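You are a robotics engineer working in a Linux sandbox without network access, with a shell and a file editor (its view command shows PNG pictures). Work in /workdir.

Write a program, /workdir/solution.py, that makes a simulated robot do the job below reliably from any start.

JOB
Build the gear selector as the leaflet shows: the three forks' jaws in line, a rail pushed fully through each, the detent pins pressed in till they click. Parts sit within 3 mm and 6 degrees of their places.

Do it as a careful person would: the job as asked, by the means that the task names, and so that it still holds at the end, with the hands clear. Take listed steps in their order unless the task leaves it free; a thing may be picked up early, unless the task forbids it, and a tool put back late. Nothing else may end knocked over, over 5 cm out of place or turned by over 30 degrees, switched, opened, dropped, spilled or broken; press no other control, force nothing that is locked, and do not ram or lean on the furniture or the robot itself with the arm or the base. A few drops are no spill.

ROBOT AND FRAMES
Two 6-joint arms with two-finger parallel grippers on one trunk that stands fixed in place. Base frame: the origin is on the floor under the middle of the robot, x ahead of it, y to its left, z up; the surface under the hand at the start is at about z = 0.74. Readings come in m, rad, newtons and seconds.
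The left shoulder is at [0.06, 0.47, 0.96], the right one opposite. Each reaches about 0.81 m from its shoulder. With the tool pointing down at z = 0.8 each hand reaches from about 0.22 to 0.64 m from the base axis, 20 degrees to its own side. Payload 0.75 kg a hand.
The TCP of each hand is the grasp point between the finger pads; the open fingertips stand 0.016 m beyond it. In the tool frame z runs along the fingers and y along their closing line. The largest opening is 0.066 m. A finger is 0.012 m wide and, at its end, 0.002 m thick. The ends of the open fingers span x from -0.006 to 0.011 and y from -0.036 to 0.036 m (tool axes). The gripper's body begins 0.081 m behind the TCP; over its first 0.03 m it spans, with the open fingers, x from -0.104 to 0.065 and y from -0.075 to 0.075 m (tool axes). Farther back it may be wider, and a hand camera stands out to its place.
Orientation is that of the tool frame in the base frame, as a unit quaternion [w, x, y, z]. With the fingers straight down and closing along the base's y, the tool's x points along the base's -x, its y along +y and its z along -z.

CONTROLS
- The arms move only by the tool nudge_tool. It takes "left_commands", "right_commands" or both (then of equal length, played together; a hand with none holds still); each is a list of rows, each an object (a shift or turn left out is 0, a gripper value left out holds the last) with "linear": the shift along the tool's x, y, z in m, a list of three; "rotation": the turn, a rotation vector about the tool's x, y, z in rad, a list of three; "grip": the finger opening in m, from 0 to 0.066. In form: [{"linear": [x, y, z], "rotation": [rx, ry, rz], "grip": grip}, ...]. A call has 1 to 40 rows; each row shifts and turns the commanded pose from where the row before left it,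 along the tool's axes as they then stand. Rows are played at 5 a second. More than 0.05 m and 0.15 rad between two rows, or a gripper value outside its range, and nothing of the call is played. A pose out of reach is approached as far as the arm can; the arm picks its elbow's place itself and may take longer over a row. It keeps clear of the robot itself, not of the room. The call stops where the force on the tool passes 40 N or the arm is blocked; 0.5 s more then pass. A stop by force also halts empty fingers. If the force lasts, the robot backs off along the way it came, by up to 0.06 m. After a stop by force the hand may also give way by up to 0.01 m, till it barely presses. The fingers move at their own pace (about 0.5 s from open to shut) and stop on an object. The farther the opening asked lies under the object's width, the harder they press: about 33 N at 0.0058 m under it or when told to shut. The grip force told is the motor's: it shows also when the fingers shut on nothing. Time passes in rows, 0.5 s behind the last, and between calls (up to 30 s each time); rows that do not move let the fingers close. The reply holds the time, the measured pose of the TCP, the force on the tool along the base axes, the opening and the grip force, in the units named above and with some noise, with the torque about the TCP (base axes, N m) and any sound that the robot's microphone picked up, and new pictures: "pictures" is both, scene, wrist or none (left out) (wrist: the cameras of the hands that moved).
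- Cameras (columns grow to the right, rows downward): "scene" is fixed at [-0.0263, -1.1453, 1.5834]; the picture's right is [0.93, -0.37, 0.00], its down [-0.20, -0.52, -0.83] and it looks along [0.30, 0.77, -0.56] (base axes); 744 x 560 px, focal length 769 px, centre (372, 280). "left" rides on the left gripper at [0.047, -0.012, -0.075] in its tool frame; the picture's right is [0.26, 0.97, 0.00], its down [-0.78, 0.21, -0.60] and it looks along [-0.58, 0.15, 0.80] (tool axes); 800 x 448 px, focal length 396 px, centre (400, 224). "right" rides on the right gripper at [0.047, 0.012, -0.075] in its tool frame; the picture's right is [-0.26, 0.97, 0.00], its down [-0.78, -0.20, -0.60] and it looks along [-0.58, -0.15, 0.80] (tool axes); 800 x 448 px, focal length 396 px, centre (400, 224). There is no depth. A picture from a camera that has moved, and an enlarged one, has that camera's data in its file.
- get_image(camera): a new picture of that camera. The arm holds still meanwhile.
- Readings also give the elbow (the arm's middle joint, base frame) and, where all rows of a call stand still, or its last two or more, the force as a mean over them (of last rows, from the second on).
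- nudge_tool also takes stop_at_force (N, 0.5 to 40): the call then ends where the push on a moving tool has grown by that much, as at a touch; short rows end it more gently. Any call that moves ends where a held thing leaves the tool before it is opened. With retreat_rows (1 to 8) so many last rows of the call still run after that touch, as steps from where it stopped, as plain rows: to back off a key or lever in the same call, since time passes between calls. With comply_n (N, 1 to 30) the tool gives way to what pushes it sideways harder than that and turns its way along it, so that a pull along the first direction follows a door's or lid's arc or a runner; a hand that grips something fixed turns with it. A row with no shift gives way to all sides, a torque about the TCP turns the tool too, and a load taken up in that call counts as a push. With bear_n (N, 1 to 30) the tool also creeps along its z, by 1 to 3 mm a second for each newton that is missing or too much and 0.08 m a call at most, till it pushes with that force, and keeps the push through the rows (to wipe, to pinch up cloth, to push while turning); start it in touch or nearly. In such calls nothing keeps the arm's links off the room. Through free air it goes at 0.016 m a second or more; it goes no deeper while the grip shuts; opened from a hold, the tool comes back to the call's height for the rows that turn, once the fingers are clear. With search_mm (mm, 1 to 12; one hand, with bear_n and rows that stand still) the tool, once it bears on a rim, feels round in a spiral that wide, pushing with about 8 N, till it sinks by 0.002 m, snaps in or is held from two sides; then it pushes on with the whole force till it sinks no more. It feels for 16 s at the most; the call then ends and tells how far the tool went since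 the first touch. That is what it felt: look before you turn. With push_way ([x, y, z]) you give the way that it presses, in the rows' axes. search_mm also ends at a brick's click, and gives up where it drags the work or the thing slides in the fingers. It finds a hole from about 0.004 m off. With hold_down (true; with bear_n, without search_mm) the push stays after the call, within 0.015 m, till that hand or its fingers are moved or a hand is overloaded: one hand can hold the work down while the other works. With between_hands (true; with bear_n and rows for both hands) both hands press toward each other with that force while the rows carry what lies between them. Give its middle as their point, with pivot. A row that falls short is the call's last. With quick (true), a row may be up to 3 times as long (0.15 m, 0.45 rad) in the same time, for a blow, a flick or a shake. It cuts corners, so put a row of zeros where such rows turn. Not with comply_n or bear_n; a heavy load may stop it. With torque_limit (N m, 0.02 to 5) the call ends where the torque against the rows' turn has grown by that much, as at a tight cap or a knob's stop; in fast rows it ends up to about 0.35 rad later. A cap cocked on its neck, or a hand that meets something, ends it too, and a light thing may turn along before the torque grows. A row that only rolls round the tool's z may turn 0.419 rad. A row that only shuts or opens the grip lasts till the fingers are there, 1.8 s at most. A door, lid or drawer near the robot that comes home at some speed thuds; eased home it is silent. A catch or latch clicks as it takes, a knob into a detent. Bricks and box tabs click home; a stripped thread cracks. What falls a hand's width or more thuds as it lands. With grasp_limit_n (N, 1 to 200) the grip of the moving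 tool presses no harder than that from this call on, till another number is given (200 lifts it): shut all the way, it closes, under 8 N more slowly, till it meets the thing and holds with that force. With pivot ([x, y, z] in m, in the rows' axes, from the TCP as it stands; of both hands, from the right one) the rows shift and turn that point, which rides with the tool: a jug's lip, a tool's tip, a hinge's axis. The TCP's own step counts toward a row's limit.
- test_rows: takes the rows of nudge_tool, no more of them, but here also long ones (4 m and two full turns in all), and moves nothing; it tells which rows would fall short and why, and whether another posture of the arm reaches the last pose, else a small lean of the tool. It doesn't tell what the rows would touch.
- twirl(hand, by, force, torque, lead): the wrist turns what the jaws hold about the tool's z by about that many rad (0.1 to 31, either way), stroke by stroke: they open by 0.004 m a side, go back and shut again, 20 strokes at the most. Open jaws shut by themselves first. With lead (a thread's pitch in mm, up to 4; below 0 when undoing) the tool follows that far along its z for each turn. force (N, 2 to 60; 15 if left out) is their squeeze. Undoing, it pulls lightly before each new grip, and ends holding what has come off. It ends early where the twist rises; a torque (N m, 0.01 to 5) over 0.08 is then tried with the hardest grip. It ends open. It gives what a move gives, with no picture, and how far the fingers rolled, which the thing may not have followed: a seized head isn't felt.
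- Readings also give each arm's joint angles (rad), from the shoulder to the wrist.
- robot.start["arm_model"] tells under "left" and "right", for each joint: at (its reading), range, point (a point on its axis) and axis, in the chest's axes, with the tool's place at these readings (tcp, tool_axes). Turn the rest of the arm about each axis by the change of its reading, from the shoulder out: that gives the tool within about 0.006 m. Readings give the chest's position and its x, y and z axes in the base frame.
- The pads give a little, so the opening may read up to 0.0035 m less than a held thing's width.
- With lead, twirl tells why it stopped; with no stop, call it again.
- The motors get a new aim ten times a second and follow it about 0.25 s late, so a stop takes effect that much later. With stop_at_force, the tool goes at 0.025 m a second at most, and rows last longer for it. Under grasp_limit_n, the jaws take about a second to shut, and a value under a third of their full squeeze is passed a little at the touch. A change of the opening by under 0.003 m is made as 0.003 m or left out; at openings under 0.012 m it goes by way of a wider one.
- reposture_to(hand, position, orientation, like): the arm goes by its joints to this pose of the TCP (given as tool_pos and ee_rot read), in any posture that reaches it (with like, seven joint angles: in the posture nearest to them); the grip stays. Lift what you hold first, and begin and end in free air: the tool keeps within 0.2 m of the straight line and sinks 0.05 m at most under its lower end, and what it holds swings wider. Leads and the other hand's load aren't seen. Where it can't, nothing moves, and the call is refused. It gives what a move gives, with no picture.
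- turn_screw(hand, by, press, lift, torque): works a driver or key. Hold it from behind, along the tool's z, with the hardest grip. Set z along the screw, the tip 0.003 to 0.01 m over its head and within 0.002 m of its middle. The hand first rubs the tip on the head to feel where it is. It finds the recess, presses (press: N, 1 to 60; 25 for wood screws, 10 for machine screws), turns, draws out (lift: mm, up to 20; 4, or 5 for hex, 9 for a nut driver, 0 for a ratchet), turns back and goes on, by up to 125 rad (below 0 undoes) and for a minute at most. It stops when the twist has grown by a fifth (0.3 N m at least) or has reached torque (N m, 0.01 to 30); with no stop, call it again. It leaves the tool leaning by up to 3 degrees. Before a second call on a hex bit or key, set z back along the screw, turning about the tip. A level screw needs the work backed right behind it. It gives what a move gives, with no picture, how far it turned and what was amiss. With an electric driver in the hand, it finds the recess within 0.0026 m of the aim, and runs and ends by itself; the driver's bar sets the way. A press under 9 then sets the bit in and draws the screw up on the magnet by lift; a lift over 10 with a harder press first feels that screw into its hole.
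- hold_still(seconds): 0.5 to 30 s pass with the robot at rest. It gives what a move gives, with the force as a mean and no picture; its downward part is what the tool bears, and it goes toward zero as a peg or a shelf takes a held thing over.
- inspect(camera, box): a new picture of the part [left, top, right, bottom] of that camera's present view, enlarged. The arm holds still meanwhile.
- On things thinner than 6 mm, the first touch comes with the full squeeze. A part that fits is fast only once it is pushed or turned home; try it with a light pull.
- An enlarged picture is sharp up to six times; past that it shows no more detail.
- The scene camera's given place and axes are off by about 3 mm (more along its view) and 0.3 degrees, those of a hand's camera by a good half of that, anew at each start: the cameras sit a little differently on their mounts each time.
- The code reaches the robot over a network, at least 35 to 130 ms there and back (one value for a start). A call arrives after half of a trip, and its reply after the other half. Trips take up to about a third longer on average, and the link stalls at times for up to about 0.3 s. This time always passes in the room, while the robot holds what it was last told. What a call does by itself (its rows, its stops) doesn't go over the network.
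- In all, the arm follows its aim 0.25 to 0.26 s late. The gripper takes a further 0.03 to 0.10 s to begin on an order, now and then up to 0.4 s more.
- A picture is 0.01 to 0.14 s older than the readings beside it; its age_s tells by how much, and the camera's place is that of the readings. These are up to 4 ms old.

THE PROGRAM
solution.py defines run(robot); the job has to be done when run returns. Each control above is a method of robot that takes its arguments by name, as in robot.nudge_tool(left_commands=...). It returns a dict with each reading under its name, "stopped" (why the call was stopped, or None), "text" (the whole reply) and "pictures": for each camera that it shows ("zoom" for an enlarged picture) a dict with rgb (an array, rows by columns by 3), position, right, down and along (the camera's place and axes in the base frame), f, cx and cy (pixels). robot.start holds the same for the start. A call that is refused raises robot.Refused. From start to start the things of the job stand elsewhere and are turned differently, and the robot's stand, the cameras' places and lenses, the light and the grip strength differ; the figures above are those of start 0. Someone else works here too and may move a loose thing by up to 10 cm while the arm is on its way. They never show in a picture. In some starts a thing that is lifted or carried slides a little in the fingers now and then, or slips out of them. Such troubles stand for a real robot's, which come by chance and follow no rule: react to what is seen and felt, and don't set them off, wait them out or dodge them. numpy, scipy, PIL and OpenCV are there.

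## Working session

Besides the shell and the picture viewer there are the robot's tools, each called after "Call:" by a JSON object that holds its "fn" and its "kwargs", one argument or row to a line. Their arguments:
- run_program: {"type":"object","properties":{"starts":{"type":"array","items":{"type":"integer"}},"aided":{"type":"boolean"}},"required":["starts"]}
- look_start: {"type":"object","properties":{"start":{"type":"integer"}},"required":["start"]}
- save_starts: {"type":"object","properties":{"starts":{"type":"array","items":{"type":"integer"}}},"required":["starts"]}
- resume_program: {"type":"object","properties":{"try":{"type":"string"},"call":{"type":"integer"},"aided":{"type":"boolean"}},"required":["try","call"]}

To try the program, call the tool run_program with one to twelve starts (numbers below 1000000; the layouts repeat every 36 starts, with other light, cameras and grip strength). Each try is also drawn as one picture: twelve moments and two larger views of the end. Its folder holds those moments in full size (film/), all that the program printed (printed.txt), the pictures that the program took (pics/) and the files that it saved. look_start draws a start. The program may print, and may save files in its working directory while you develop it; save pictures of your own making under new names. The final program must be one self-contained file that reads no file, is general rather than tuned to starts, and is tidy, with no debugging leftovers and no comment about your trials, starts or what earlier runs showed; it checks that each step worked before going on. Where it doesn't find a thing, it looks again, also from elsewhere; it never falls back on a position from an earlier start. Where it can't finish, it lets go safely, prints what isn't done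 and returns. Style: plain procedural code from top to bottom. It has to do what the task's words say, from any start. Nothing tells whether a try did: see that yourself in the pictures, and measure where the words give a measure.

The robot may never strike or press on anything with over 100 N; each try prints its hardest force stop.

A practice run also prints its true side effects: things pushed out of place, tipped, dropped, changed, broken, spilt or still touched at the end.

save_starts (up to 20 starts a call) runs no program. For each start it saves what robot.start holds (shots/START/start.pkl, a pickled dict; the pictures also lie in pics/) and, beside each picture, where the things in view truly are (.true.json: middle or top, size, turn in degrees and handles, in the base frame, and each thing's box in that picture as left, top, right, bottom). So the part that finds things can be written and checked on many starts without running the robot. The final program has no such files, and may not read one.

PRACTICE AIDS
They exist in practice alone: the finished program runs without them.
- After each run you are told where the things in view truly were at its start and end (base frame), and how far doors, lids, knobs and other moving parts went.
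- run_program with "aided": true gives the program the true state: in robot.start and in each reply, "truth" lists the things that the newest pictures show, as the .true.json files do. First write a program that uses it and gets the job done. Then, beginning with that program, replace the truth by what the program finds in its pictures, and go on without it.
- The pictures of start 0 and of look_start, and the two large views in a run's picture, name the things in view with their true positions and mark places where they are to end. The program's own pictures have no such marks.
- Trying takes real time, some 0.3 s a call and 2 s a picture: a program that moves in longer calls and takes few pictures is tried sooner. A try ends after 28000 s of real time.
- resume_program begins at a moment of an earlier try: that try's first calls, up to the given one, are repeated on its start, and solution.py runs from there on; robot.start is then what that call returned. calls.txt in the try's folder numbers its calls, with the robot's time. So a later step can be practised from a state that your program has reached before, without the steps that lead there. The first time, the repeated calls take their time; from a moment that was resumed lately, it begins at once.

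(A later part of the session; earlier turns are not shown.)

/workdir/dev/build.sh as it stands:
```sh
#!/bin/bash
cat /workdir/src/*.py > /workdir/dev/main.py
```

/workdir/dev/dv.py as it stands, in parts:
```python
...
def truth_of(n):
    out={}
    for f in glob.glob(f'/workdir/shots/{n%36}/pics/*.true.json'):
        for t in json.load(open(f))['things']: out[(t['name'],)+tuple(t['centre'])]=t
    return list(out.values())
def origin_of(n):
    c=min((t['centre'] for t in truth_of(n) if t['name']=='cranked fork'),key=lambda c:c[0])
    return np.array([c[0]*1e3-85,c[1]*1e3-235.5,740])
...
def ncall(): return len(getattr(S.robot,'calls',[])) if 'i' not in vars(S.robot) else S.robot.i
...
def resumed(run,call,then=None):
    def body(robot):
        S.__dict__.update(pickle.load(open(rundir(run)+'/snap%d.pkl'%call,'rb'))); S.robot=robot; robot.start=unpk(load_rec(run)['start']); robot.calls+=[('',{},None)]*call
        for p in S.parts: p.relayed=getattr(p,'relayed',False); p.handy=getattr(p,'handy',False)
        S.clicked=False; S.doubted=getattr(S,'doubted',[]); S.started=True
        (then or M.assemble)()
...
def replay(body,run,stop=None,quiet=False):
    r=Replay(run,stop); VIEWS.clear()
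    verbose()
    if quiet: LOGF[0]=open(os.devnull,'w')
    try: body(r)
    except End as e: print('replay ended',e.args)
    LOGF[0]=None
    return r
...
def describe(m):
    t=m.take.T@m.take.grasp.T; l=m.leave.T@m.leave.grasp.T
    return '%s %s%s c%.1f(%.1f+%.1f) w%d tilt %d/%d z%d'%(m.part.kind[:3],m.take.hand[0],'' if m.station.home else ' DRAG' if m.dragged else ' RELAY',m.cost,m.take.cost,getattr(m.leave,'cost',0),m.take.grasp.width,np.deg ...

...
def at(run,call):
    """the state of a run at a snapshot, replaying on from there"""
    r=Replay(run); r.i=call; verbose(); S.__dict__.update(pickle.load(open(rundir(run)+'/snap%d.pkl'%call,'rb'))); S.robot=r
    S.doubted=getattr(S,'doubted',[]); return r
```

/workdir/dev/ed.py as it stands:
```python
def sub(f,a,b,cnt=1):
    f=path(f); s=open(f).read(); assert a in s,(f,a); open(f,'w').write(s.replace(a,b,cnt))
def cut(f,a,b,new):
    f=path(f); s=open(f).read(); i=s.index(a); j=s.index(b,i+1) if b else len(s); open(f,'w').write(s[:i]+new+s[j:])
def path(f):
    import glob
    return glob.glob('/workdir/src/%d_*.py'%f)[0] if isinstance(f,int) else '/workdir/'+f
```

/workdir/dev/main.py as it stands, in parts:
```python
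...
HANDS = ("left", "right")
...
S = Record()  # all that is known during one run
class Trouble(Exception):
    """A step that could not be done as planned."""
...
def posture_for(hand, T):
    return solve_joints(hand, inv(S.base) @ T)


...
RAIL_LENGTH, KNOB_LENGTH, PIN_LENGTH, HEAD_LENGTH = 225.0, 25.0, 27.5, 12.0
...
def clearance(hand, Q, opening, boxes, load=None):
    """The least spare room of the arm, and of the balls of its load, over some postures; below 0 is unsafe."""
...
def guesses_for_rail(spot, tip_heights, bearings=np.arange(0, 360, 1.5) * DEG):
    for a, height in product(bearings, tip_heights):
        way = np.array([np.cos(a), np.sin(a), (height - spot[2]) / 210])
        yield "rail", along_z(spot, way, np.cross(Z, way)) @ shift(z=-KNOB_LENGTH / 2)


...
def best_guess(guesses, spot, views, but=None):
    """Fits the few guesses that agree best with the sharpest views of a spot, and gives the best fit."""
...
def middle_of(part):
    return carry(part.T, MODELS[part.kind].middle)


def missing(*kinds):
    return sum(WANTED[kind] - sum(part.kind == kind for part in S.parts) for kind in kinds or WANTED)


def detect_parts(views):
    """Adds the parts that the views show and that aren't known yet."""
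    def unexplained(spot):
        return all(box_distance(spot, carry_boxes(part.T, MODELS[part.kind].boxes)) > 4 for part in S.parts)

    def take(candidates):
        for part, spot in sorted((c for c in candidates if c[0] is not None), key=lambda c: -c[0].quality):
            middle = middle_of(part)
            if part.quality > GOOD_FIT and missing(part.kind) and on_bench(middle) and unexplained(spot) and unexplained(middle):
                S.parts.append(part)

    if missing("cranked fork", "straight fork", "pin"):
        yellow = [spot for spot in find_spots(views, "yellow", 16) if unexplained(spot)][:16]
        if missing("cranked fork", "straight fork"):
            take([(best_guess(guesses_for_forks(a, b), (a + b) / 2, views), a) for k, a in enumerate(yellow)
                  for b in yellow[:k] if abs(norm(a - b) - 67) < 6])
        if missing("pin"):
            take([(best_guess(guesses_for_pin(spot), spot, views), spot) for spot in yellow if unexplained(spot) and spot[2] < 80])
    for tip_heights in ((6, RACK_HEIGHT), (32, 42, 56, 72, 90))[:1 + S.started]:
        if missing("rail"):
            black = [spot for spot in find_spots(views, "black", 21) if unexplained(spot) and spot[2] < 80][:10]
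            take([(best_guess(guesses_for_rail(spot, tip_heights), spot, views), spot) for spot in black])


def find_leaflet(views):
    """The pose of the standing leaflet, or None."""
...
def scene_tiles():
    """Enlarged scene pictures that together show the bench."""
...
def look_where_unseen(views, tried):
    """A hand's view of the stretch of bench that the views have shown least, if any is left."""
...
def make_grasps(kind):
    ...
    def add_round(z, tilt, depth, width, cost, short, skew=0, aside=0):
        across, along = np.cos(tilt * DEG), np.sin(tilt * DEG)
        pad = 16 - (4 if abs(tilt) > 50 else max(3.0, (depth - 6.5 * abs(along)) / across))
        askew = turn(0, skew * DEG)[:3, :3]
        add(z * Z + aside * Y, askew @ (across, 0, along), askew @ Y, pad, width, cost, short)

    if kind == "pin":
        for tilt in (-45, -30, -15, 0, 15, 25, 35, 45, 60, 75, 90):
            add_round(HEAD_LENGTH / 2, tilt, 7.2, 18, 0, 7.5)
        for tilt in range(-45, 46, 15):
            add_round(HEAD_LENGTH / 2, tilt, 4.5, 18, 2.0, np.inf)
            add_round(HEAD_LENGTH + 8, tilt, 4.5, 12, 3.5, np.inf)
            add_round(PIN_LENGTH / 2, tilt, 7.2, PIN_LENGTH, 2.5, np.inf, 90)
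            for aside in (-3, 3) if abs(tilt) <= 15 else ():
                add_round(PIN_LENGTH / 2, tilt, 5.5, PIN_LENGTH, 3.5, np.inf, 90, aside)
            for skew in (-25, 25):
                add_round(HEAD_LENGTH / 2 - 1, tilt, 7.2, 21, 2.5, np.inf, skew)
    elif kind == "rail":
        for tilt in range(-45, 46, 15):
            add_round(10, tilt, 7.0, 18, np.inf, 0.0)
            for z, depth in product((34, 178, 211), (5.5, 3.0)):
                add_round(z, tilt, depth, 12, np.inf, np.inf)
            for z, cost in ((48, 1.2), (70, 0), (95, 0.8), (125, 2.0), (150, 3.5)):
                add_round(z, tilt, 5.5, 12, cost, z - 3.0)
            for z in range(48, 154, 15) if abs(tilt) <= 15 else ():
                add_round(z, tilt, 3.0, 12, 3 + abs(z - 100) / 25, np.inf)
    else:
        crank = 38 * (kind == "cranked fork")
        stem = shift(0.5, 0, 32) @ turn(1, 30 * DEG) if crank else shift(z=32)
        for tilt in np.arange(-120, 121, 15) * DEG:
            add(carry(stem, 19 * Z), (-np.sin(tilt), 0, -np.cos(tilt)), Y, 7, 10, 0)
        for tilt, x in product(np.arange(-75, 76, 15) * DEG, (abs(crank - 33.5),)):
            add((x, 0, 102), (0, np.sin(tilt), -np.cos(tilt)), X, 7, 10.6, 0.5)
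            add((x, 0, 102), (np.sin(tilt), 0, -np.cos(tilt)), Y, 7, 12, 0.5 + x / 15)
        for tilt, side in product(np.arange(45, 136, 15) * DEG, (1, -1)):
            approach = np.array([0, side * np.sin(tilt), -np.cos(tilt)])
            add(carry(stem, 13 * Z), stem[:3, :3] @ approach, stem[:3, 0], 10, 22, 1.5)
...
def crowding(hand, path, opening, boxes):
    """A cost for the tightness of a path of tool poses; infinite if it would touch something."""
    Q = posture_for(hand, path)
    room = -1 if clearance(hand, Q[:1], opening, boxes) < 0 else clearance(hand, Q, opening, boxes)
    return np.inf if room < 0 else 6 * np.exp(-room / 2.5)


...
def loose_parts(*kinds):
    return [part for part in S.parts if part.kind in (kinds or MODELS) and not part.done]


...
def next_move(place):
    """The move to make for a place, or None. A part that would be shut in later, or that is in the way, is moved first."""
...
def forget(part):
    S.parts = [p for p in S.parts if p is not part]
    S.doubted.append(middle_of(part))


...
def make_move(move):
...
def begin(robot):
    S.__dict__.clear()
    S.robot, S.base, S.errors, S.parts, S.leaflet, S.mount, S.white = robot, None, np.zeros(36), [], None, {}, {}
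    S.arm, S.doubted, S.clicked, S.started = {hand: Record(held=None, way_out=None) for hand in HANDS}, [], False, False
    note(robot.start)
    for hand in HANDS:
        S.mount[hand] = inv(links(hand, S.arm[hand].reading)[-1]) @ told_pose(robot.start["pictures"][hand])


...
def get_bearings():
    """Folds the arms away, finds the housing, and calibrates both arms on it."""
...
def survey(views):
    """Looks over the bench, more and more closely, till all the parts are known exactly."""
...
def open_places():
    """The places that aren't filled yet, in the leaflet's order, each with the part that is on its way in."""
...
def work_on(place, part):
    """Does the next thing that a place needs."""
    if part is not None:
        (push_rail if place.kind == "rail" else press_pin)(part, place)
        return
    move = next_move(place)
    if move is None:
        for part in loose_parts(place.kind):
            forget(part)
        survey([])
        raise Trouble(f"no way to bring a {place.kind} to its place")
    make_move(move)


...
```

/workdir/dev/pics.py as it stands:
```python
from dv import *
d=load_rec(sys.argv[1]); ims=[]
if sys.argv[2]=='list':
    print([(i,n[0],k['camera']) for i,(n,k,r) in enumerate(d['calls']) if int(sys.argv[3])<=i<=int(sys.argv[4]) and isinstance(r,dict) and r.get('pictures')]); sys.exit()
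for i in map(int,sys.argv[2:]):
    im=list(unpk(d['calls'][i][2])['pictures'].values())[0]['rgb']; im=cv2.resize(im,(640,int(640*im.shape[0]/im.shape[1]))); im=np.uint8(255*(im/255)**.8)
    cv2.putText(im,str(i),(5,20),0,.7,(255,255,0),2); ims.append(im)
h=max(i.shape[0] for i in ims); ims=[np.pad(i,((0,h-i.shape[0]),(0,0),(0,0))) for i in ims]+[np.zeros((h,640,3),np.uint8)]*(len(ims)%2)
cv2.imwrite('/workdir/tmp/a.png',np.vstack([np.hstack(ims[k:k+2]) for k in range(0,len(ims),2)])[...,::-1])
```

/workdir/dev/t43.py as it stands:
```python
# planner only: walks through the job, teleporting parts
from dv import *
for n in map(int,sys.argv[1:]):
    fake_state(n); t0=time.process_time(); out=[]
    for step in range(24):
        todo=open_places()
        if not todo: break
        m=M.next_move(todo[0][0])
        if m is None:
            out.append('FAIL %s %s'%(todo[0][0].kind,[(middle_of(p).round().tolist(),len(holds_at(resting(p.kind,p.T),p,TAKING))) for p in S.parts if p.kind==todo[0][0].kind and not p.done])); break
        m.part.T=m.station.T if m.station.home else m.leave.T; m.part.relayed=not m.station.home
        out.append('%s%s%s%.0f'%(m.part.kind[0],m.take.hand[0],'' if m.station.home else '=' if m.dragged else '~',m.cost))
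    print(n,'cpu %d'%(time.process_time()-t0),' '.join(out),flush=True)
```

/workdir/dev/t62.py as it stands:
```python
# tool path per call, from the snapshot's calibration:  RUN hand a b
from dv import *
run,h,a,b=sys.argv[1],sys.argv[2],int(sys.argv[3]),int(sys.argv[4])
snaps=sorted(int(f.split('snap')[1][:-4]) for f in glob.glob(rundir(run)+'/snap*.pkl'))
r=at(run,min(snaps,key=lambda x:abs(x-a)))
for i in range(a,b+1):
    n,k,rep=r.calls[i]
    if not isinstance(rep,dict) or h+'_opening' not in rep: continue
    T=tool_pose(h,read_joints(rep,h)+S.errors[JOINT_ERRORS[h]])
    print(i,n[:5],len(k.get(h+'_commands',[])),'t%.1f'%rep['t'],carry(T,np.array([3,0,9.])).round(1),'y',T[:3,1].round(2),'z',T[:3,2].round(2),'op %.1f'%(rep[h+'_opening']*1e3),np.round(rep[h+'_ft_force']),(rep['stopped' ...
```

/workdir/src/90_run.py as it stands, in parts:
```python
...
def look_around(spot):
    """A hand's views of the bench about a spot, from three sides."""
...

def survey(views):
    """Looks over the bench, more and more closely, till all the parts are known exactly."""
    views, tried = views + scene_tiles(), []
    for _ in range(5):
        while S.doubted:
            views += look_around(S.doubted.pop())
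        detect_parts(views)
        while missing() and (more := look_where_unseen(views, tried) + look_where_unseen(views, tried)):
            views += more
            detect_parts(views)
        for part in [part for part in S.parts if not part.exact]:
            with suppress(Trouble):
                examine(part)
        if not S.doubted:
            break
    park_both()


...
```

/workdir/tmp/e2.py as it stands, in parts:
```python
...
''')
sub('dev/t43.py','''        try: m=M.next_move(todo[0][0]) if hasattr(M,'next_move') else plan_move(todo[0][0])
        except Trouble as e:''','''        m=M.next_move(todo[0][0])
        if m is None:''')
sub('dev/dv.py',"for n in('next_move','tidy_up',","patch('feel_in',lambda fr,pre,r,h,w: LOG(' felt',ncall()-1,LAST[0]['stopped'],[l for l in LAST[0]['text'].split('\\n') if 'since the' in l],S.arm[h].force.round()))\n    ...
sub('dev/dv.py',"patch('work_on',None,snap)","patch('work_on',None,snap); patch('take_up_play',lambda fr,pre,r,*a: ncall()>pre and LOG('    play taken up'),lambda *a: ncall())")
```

View /workdir/runs/033_start143/film.png

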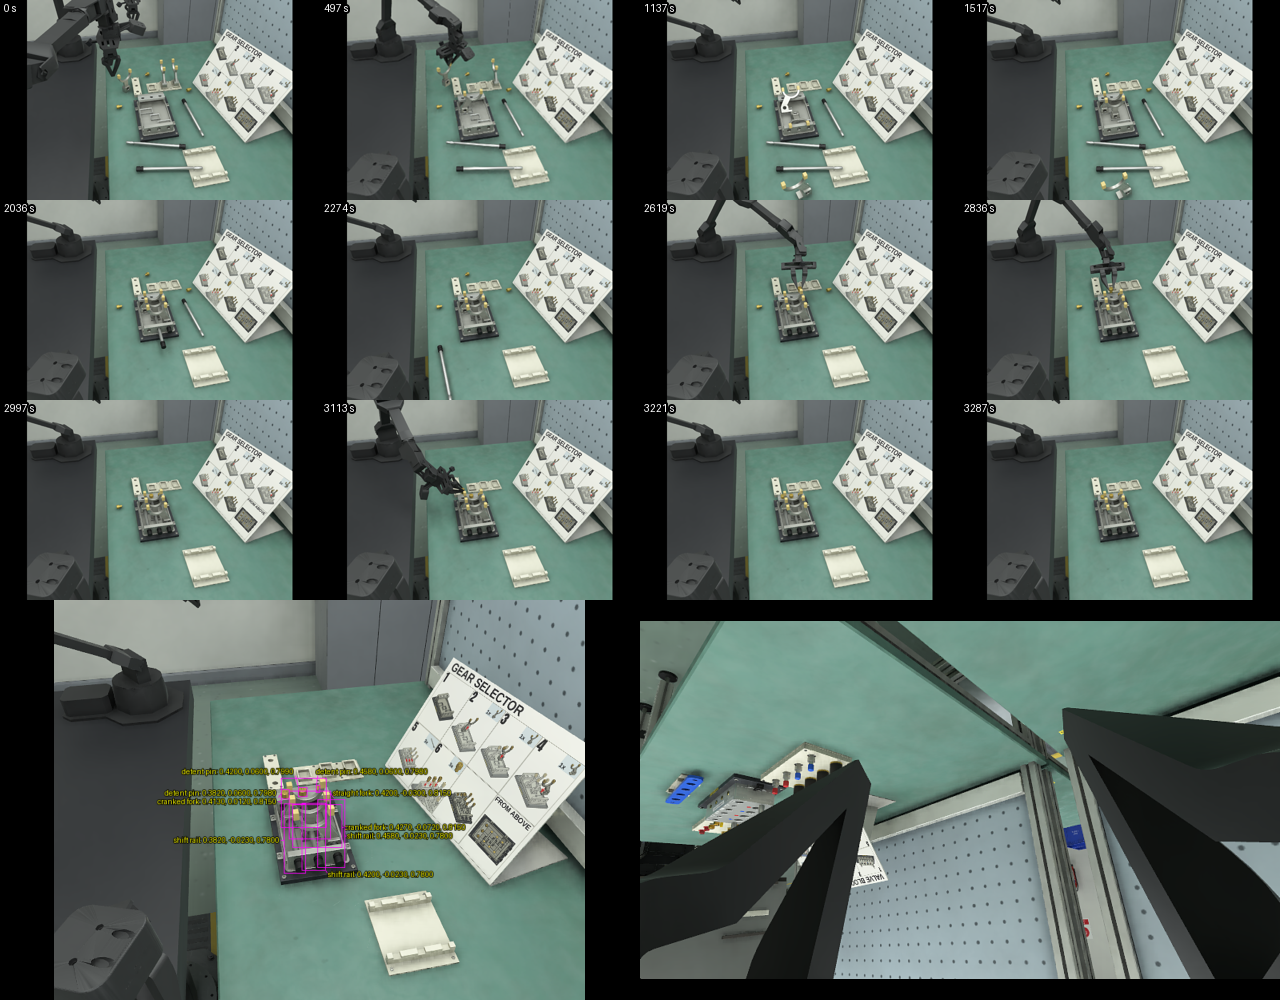

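```bash
cd /workdir/dev; python3 pics.py 033_start143 list 396 600; python3 t62.py 033_start143 right 398 404; python3 t62.py 033_start143 right 527 548
```

```text
[(406, 'g', 'scene'), (407, 'i', 'scene'), (408, 'i', 'scene'), (409, 'i', 'scene'), (410, 'i', 'scene'), (413, 'g', 'right'), (416, 'g', 'right'), (419, 'g', 'right'), (422, 'g', 'right'), (426, 'g', 'right'), (430, 'g', 'left'), (433, 'g', 'left'), (437, 'g', 'right'), (441, 'g', 'left'), (444, 'g', 'left'), (447, 'g', 'left'), (450, 'g', 'left'), (454, 'g', 'right'), (457, 'g', 'right'), (461, 'g', 'left'), (465, 'g', 'right'), (469, 'g', 'left'), (472, 'g', 'scene'), (473, 'i', 'scene'), (474, 'i', 'scene'), (475, 'i', 'scene'), (476, 'i', 'scene'), (478, 'g', 'scene'), (479, 'i', 'scene'), (482, 'g', 'right'), (483, 'i', 'right'), (486, 'g', 'scene'), (487, 'i', 'scene'), (488, 'i', 'scene'), (489, 'i', 'scene'), (490, 'i', 'scene'), (493, 'g', 'right'), (496, 'g', 'right'), (499, 'g', 'right'), (502, 'g', 'scene'), (503, 'i', 'scene'), (506, 'g', 'right'), (507, 'i', 'right'), (510, 'g', 'right'), (511, 'i', 'right'), (514, 'g', 'scene'), (515, 'i', 'scene'), (518, 'g', 'right'), (519, 'i', 'right'), (522, 'g', 'scene'), (523, 'i', 'scene'), (524, 'i', 'scene'), (525, 'i', 'scene'), (526, 'i', 'scene'), (529, 'g', 'right'), (546, 'g', 'right'), (548, 'g', 'scene'), (552, 'g', 'left'), (553, 'i', 'left'), (556, 'g', 'left'), (557, 'i', 'left'), (579, 'g', 'scene'), (580, 'i', 'scene'), (583, 'g', 'right'), (584, 'i', 'right'), (587, 'g', 'scene'), (588, 'i', 'scene'), (589, 'i', 'scene'), (590, 'i', 'scene'), (591, 'i', 'scene'), (593, 'g', 'scene'), (594, 'i', 'scene'), (597, 'g', 'left'), (598, 'i', 'left')]
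398 nudge 2 t722.7 [-158.2   -6.9  105.1] y [-0.54 -0.84  0.01] z [-0.   -0.01 -1.  ] op 28.9 [0. 0. 3.]  
399 nudge 2 t723.7 [-159.    -6.   100.1] y [-0.54 -0.84  0.01] z [-0.   -0.01 -1.  ] op 28.9 [-0.  1.  3.]  
400 nudge 3 t725.0 [-159.    -5.9  100. ] y [-0.54 -0.84  0.01] z [-0.   -0.01 -1.  ] op 10.5 [-1. -3.  5.]  
401 nudge 9 t727.5 [-161.8   -2.1  136.3] y [-0.54 -0.84  0.02] z [-0.01 -0.02 -1.  ] op 10.1 [ 0.  0. -6.]  
402 nudge 40 t730.9 [-94.  -76.5 288.7] y [-0.85 -0.48 -0.22] z [ 0.14  0.2  -0.97] op 0.0 [-0. -1. -1.] stopped in row 10 (right hand): the held thing left the tool heard: thud
403 repos 0 t731.7 [-94.  -76.3 287.3] y [-0.85 -0.48 -0.22] z [ 0.14  0.2  -0.97] op 0.0 [ 0. -0.  2.]  
404 nudge 27 t737.7 [-197.5 -553.2  326.5] y [ 0.44  0.9  -0.05] z [ 0.49 -0.28 -0.83] op 0.0 [ 3. -0.  4.]  
527 nudge 31 t1035.9 [-108.9  -48.7   85.6] y [0.32 0.94 0.07] z [-0.18  0.13 -0.97] op 49.9 [-4. -6.  1.]  
528 hold_ 0 t1037.0 [-108.8  -48.4   85.5] y [0.32 0.94 0.07] z [-0.18  0.13 -0.97] op 49.9 [-4. -6.  1.]  
530 nudge 4 t1038.6 [-113.5  -45.1   62.4] y [0.33 0.94 0.06] z [-0.18  0.13 -0.97] op 49.9 [ 1. -0.  3.]  
531 nudge 2 t1039.6 [-116.4  -44.7   57. ] y [0.33 0.94 0.06] z [-0.19  0.12 -0.97] op 49.9 [-3. -4.  3.]  
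532 nudge 2 t1040.6 [-115.9  -42.7   51.4] y [0.33 0.94 0.06] z [-0.19  0.12 -0.97] op 49.9 [-5. -5.  2.]  
533 nudge 2 t1041.6 [-113.5  -38.5   51. ] y [0.33 0.94 0.08] z [-0.17  0.14 -0.98] op 49.9 [2. 1. 3.]  
534 nudge 2 t1042.6 [-114.3  -40.1   47.6] y [0.33 0.94 0.08] z [-0.17  0.14 -0.98] op 49.9 [0. 0. 3.]  
535 nudge 2 t1043.5 [-116.8  -40.4   42.6] y [0.33 0.94 0.07] z [-0.17  0.13 -0.98] op 49.9 [-2. -4.  1.]  
536 nudge 2 t1044.5 [-117.9  -41.2   38.1] y [0.33 0.94 0.06] z [-0.18  0.12 -0.98] op 49.9 [-2. -4.  2.]  
537 nudge 2 t1045.5 [-118.8  -41.2   33.8] y [0.33 0.94 0.06] z [-0.18  0.12 -0.98] op 49.9 [-2. -4.  2.]  
538 nudge 2 t1046.5 [-119.6  -40.1   29.4] y [0.33 0.94 0.06] z [-0.18  0.12 -0.98] op 49.9 [-4. -6.  2.]  
539 nudge 2 t1047.5 [-119.8  -39.4   28. ] y [0.33 0.94 0.06] z [-0.18  0.12 -0.98] op 49.9 [-4. -6.  2.]  
540 nudge 2 t1048.5 [-118.8  -38.4   27.7] y [0.33 0.94 0.06] z [-0.18  0.12 -0.98] op 49.9 [-4. -6.  2.]  
541 nudge 3 t1049.9 [-119.1  -37.4   27.6] y [0.33 0.94 0.06] z [-0.18  0.12 -0.98] op 31.6 [-0. -3.  6.]  
542 nudge 9 t1052.3 [-117.8  -33.4   64.5] y [0.33 0.94 0.06] z [-0.18  0.12 -0.98] op 31.6 [ 2.  3. -5.]  
543 nudge 40 t1060.9 [ -22.2 -344.9   63.1] y [-0.96 -0.26  0.02] z [-0.24  0.83 -0.51] op 31.6 [2. 0. 1.]  
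544 nudge 2 t1061.9 [ -22.1 -348.    61.4] y [-0.97 -0.26  0.  ] z [-0.23  0.83 -0.5 ] op 31.6 [ 1. -0.  1.]  
545 hold_ 0 t1063.0 [ -22.3 -347.9   61.3] y [-0.97 -0.26  0.  ] z [-0.23  0.84 -0.5 ] op 31.6 [ 1. -0.  1.]  
547 hold_ 0 t1064.3 [ -22.5 -348.    61. ] y [-0.97 -0.26  0.01] z [-0.23  0.84 -0.5 ] op 31.6 [2. 1. 0.]  
```

```bash
cd /workdir; python3 dev/pics.py 033_start143 515 519 529 594
```

```text
(no output)
```

View /workdir/tmp/a.png

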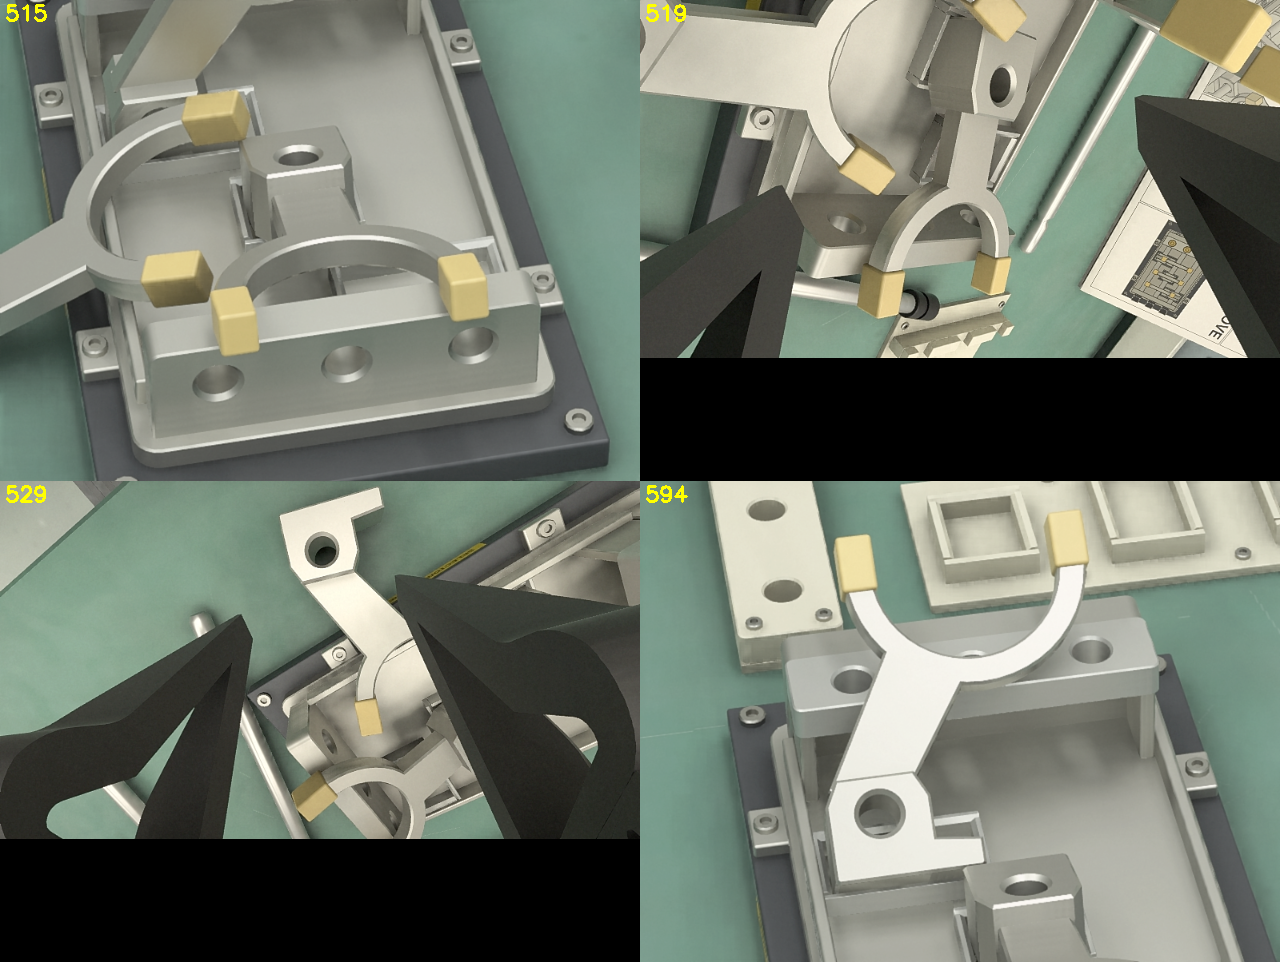

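```bash
cd /workdir; PYTHONPATH=dev python3 - <<'E'
from ed import *
cut(70,'''        for tilt in range(-45, 46, 15):
            add_round(HEAD_LENGTH / 2, tilt, 4.5''','''    else:
        crank = 38''','''        for tilt in range(-45, 46, 15):
            add_round(HEAD_LENGTH / 2, tilt, 4.5, 18, 2.0, np.inf)
            for z, (depth, cost) in product((0, 3, 9, 12), ((7.2, 1.5), (3.5, 3.5))):
                add_round(z, tilt, depth, 18, cost + abs(z - 6) / 6, np.inf)
            add_round(HEAD_LENGTH + 8, tilt, 4.5, 12, 3.5, np.inf)
            add_round(PIN_LENGTH / 2, tilt, 7.2, PIN_LENGTH, 2.5, np.inf, 90)
            for aside in (-3, 3) if abs(tilt) <= 15 else ():
                add_round(PIN_LENGTH / 2, tilt, 5.5, PIN_LENGTH, 3.5, np.inf, 90, aside)
            for skew in (-25, 25):
                add_round(HEAD_LENGTH / 2 - 1, tilt, 7.2, 21, 2.5, np.inf, skew)
    elif kind == "rail":
        for tilt in range(-45, 46, 15):
            add_round(10, tilt, 7.0, 18, np.inf, 0.0)
            for z, depth in product((34, 50, 155, 178, 211), (5.5, 3.0)):
                add_round(z, tilt, depth, 12, np.inf, np.inf)
            for z, cost in ((70, 0), (82, 0.5), (95, 0.8), (110, 1.4), (125, 2.0)):
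                add_round(z, tilt, 5.5, 12, cost + 2 * (abs(tilt) > 30), z - 3.0)
            for z in range(64, 140, 12) if abs(tilt) <= 15 else ():
                add_round(z, tilt, 3.0, 12, 3 + abs(z - 100) / 20, np.inf)
''')
sub(70,'''    Q = posture_for(hand, path)
    room = -1 if clearance(hand, Q[:1], opening, boxes) < 0 else clearance(hand, Q, opening, boxes)
''','''    Q = posture_for(hand, path)
    room = -1 if clearance(hand, Q[:1], opening, boxes) < -S.squeeze else clearance(hand, Q, opening, boxes) + S.squeeze
''')
sub(90,'''    move = next_move(place)
    if move is None:
        for part in loose_parts(place.kind):
            forget(part)
        survey([])
        raise Trouble(f"no way to bring a {place.kind} to its place")
    make_move(move)
''','''    for S.squeeze in (0.0, 0.8, 1.6):  # how much of the fingers' safety margin is given up
        move = next_move(place)
        if move is not None:
            return make_move(move)
    for part in loose_parts(place.kind):
        forget(part)
    survey([])
    raise Trouble(f"no way to bring a {place.kind} to its place")
''')
sub(90,'''    S.arm, S.doubted, S.clicked, S.started = {hand: Record(held=None, way_out=None) for hand in HANDS}, [], False, False
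''','''    S.arm, S.doubted = {hand: Record(held=None, way_out=None) for hand in HANDS}, []
    S.clicked, S.started, S.squeeze = False, False, 0.0
''')
sub('dev/dv.py',"S.clicked=False; S.doubted=getattr(S,'doubted',[]); S.started=True","S.clicked=False; S.doubted=getattr(S,'doubted',[]); S.started=True; S.squeeze=0")
sub('dev/dv.py',"    S.doubted=getattr(S,'doubted',[]); return r","    S.doubted=getattr(S,'doubted',[]); S.squeeze=0; return r\ndef plan(place):\n    for S.squeeze in (0,.8,1.6):\n        m=M.next_move(place)\n        if m: return m")
sub('dev/t43.py',"M.next_move(todo[0][0])","plan(todo[0][0])")
sub('dev/t64.py',"M.next_move(todo[0][0])","plan(todo[0][0])")
sub('dev/t43.py',"m.cost))","m.cost)+'!'*int(S.squeeze/.7))")
sub('dev/t64.py',"m.cost))","m.cost)+'!'*int(S.squeeze/.7))")
E
bash dev/build.sh; export OMP_NUM_THREADS=1 OPENBLAS_NUM_THREADS=1; cat > dev/t68.py <<'E'
# plan at a snapshot: RUN call
from dv import *
at(sys.argv[1],int(sys.argv[2])); t=time.process_time()
m=plan(open_places()[0][0]); print(m and describe(m),S.squeeze,time.process_time()-t)
E
cd dev; ls ../runs/033_start134/snap*; python t68.py 033_start134 1570 & python t68.py 033_start143 1269; wait; python - <<'E'
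from dv import *
for n in range(36):
    for t in truth_of(n):
        if t['name']=='detent pin' and (t['yaw']%90==0 or t.get('tilt',0)>5 and 0): print(n,t['name'],(np.array(t['centre'])*1e3-origin_of(n)).round(),t['yaw'],t.get('tilt'),t.get('size'))
E
```

```text
../runs/033_start134/snap1040.pkl
../runs/033_start134/snap1141.pkl
../runs/033_start134/snap1223.pkl
../runs/033_start134/snap1312.pkl
../runs/033_start134/snap1355.pkl
../runs/033_start134/snap1404.pkl
../runs/033_start134/snap1494.pkl
../runs/033_start134/snap1536.pkl
../runs/033_start134/snap1570.pkl
../runs/033_start134/snap1604.pkl
../runs/033_start134/snap1638.pkl
../runs/033_start134/snap1672.pkl
../runs/033_start134/snap1706.pkl
../runs/033_start134/snap1740.pkl
../runs/033_start134/snap1774.pkl
../runs/033_start134/snap1808.pkl
../runs/033_start134/snap1842.pkl
../runs/033_start134/snap1876.pkl
../runs/033_start134/snap1910.pkl
../runs/033_start134/snap1944.pkl
../runs/033_start134/snap1978.pkl
../runs/033_start134/snap2012.pkl
../runs/033_start134/snap2046.pkl
../runs/033_start134/snap2080.pkl
../runs/033_start134/snap211.pkl
../runs/033_start134/snap321.pkl
../runs/033_start134/snap382.pkl
../runs/033_start134/snap460.pkl
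../runs/033_start134/snap527.pkl
../runs/033_start134/snap596.pkl
../runs/033_start134/snap694.pkl
../runs/033_start134/snap764.pkl
../runs/033_start134/snap904.pkl
../runs/033_start134/snap996.pkl
rai l DRAG c3.4(1.6+0.0) w18 tilt 29/29 z9 0 5.146501004000001
pin l RELAY c9.4(3.4+0.6) w18 tilt 0/0 z12 0 7.796764085
2 detent pin [-153.   80.    9.] 90.0 90 [0.018, 0.018, 0.028]
15 detent pin [-25. 308.   9.] -90.0 90 [0.018, 0.018, 0.028]
24 detent pin [-127.   12.    9.] 90.0 90 [0.018, 0.018, 0.028]
26 detent pin [-56. 138.   9.] 0.0 90 [0.018, 0.018, 0.028]
```

```bash
cd /workdir/dev; export OMP_NUM_THREADS=1 OPENBLAS_NUM_THREADS=1; cat > t69.py <<'E'
# replays the first survey, telling what the detection sees:  RUN
from dv import *
bg=M.best_guess
def g(guesses,spot,views,but=None):
    guesses=list(guesses); r=bg(guesses,spot,views,but)
    if but is None and guesses and (len(sys.argv)<3 or sys.argv[2] in guesses[0][0]): print('  guess',ncall(),guesses[0][0],spot.round(),r and (r.kind,round(r.quality,2),middle_of(r).round()))
    return r
M.best_guess=g
fs=M.find_spots
def f(views,colour,size):
    r=fs(views,colour,size); print('spots',ncall(),len(views),colour,[s.round().astype(int).tolist() for s in r]); return r
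M.find_spots=f
def body(r): M.begin(r); M.survey(M.get_bearings())
replay(body,sys.argv[1],quiet=True)
E
timeout 500 python t69.py 033_start134 fork | cut -c1-330 | head -30
```

```text
spots 44 16 yellow [[-58, 134, 11], [84, 209, 103], [-58, 130, 23], [-25, -134, 17], [144, 276, 103], [144, 210, 103], [6, 291, 9], [17, 291, 13], [84, 277, 103], [85, 314, 97], [133, 362, 89]]
  guess 44 cranked fork [144. 243. 103.] ('cranked fork', np.float64(0.5), array([145., 232.,  62.]))
  guess 44 cranked fork [ 84. 243. 103.] ('cranked fork', np.float64(0.54), array([ 85., 232.,  62.]))
  guess 44 cranked fork [115. 295. 100.] ('cranked fork', np.float64(0.32), array([131., 286.,  60.]))
  guess 44 cranked fork [109. 338.  93.] None
spots 44 16 black [[171, -76, 19], [175, -85, 17], [-53, 122, 39], [128, 205, 27], [-58, 132, 53], [68, 204, 29], [121, -204, 17], [122, -309, 9], [121, -303, 21], [37, 100, 55], [230, -89, 63], [103, 342, 5], [-43, 144, 71], [265, 667, 5], [124, -369, 27], [133, -375, 19], [228, -112, 61], [115, -352, 41], [-64, 300, 9], [87, -
spots 51 18 yellow [[-55, 137, 17], [-27, -133, 19], [85, 314, 97], [76, 282, 111], [108, 377, 129], [-169, 521, 43]]
spots 51 18 black [[171, -76, 19], [-51, 128, 33], [128, 205, 27], [68, 204, 29], [-58, 131, 55], [121, -204, 17], [122, -309, 9], [-64, 300, 9], [100, 344, 11], [-42, 144, 73], [-49, 301, 13], [121, -303, 21], [37, 100, 55], [230, -89, 63], [108, 338, 7], [124, -369, 27], [8, 304, 13], [133, -375, 19], [228, -112, 61], [115, -3
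spots 58 20 yellow [[-55, 137, 17], [-27, -133, 19], [85, 314, 97], [76, 282, 111], [108, 377, 129], [-24, -143, 19], [-169, 521, 43]]
spots 58 20 black [[171, -76, 19], [-51, 128, 33], [128, 205, 27], [68, 204, 29], [-58, 131, 55], [121, -204, 17], [122, -309, 9], [87, -437, 13], [129, -372, 23], [-64, 300, 9], [100, 344, 11], [-42, 144, 73], [-49, 301, 13], [121, -303, 21], [37, 100, 55], [230, -89, 63], [108, 338, 7], [78, -430, 17], [8, 304, 13], [228, -112
spots 65 22 yellow [[-55, 137, 17], [-27, -133, 19], [84, 315, 99], [75, 281, 109], [108, 377, 129]]
spots 73 24 yellow [[-55, 137, 17], [-21, -132, 19], [86, 313, 95], [76, 282, 111], [108, 377, 129]]
spots 81 26 yellow [[-55, 137, 17], [-26, -133, 19], [86, 313, 95], [108, 377, 129], [75, 281, 109]]
spots 88 28 yellow [[-26, -133, 19], [-55, 137, 17], [86, 313, 95], [108, 377, 129], [75, 281, 109]]
spots 92 29 yellow [[-26, -133, 19], [-55, 137, 17], [86, 313, 95], [108, 377, 129], [75, 281, 109]]
```

```bash
cd /workdir; PYTHONPATH=dev python3 - <<'E'
from ed import *
sub(60,'''    """Adds the parts that the views show and that aren't known yet."""
''','''    """Adds the parts that the views show and that aren't known yet. Gives the patches that may be those still missing."""
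''')
sub(60,'''    if missing("cranked fork", "straight fork", "pin"):
        yellow = [spot''','''    yellow, black = [], []
    if missing("cranked fork", "straight fork", "pin"):
        yellow = [spot''')
sub(60,'''            take([(best_guess(guesses_for_rail(spot, tip_heights), spot, views), spot) for spot in black])
''','''            take([(best_guess(guesses_for_rail(spot, tip_heights), spot, views), spot) for spot in black])
    return [spot for spots, kinds in ((yellow, ("cranked fork", "straight fork", "pin")), (black, ("rail",))) if missing(*kinds)
            for spot in spots if unexplained(spot)]
''')
cut(90,'def survey(views):','        for part in [part for part in S.parts if not part.exact]:','''def look_further(views, spots, tried):
    """More views: of a patch that no part explains yet, and of the stretch of bench that has been seen least."""
    fresh = [spot for spot in spots[:3] if len(tried) < 8 and all(norm(spot - target) > 50 for target in tried)]
    tried += fresh[:1]
    return (look_around(fresh[0]) if fresh else look_where_unseen(views, tried)) + look_where_unseen(views, tried)


def survey(views):
    """Looks over the bench, more and more closely, till all the parts are known exactly."""
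    views, tried = views + scene_tiles(), []
    for _ in range(5):
        while S.doubted:
            views += look_around(S.doubted.pop())
        spots = detect_parts(views)
        while missing() and (more := look_further(views, spots, tried)):
            views += more
            spots = detect_parts(views)
''')
E
bash dev/build.sh; sed -n '/^def look_around/,/^def check_bench/p' src/90_run.py
```

```text
def look_around(spot):
    """A hand's views of the bench about a spot, from three sides."""
    hand, views = nearer_hand(spot), []
    points = spot * (1, 1, 0) + np.array([(x, y, 30) for x, y in product((-60, 0, 60), repeat=2)])
    park(OTHER[hand])
    for wish in (Z - 0.6 * X, Z + 0.7 * Y, Z - 0.7 * Y):
        if look_at(hand, points, 320, wish):
            views.append(picture_from(hand))
    return views


def look_further(views, spots, tried):
    """More views: of a patch that no part explains yet, and of the stretch of bench that has been seen least."""
    fresh = [spot for spot in spots[:3] if len(tried) < 8 and all(norm(spot - target) > 50 for target in tried)]
    tried += fresh[:1]
    return (look_around(fresh[0]) if fresh else look_where_unseen(views, tried)) + look_where_unseen(views, tried)


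def survey(views):
    """Looks over the bench, more and more closely, till all the parts are known exactly."""
    views, tried = views + scene_tiles(), []
    for _ in range(5):
        while S.doubted:
            views += look_around(S.doubted.pop())
        spots = detect_parts(views)
        while missing() and (more := look_further(views, spots, tried)):
            views += more
            spots = detect_parts(views)
        for part in [part for part in S.parts if not part.exact]:
            with suppress(Trouble):
                examine(part)
        if not S.doubted:
            break
    park_both()


def check_bench():
```

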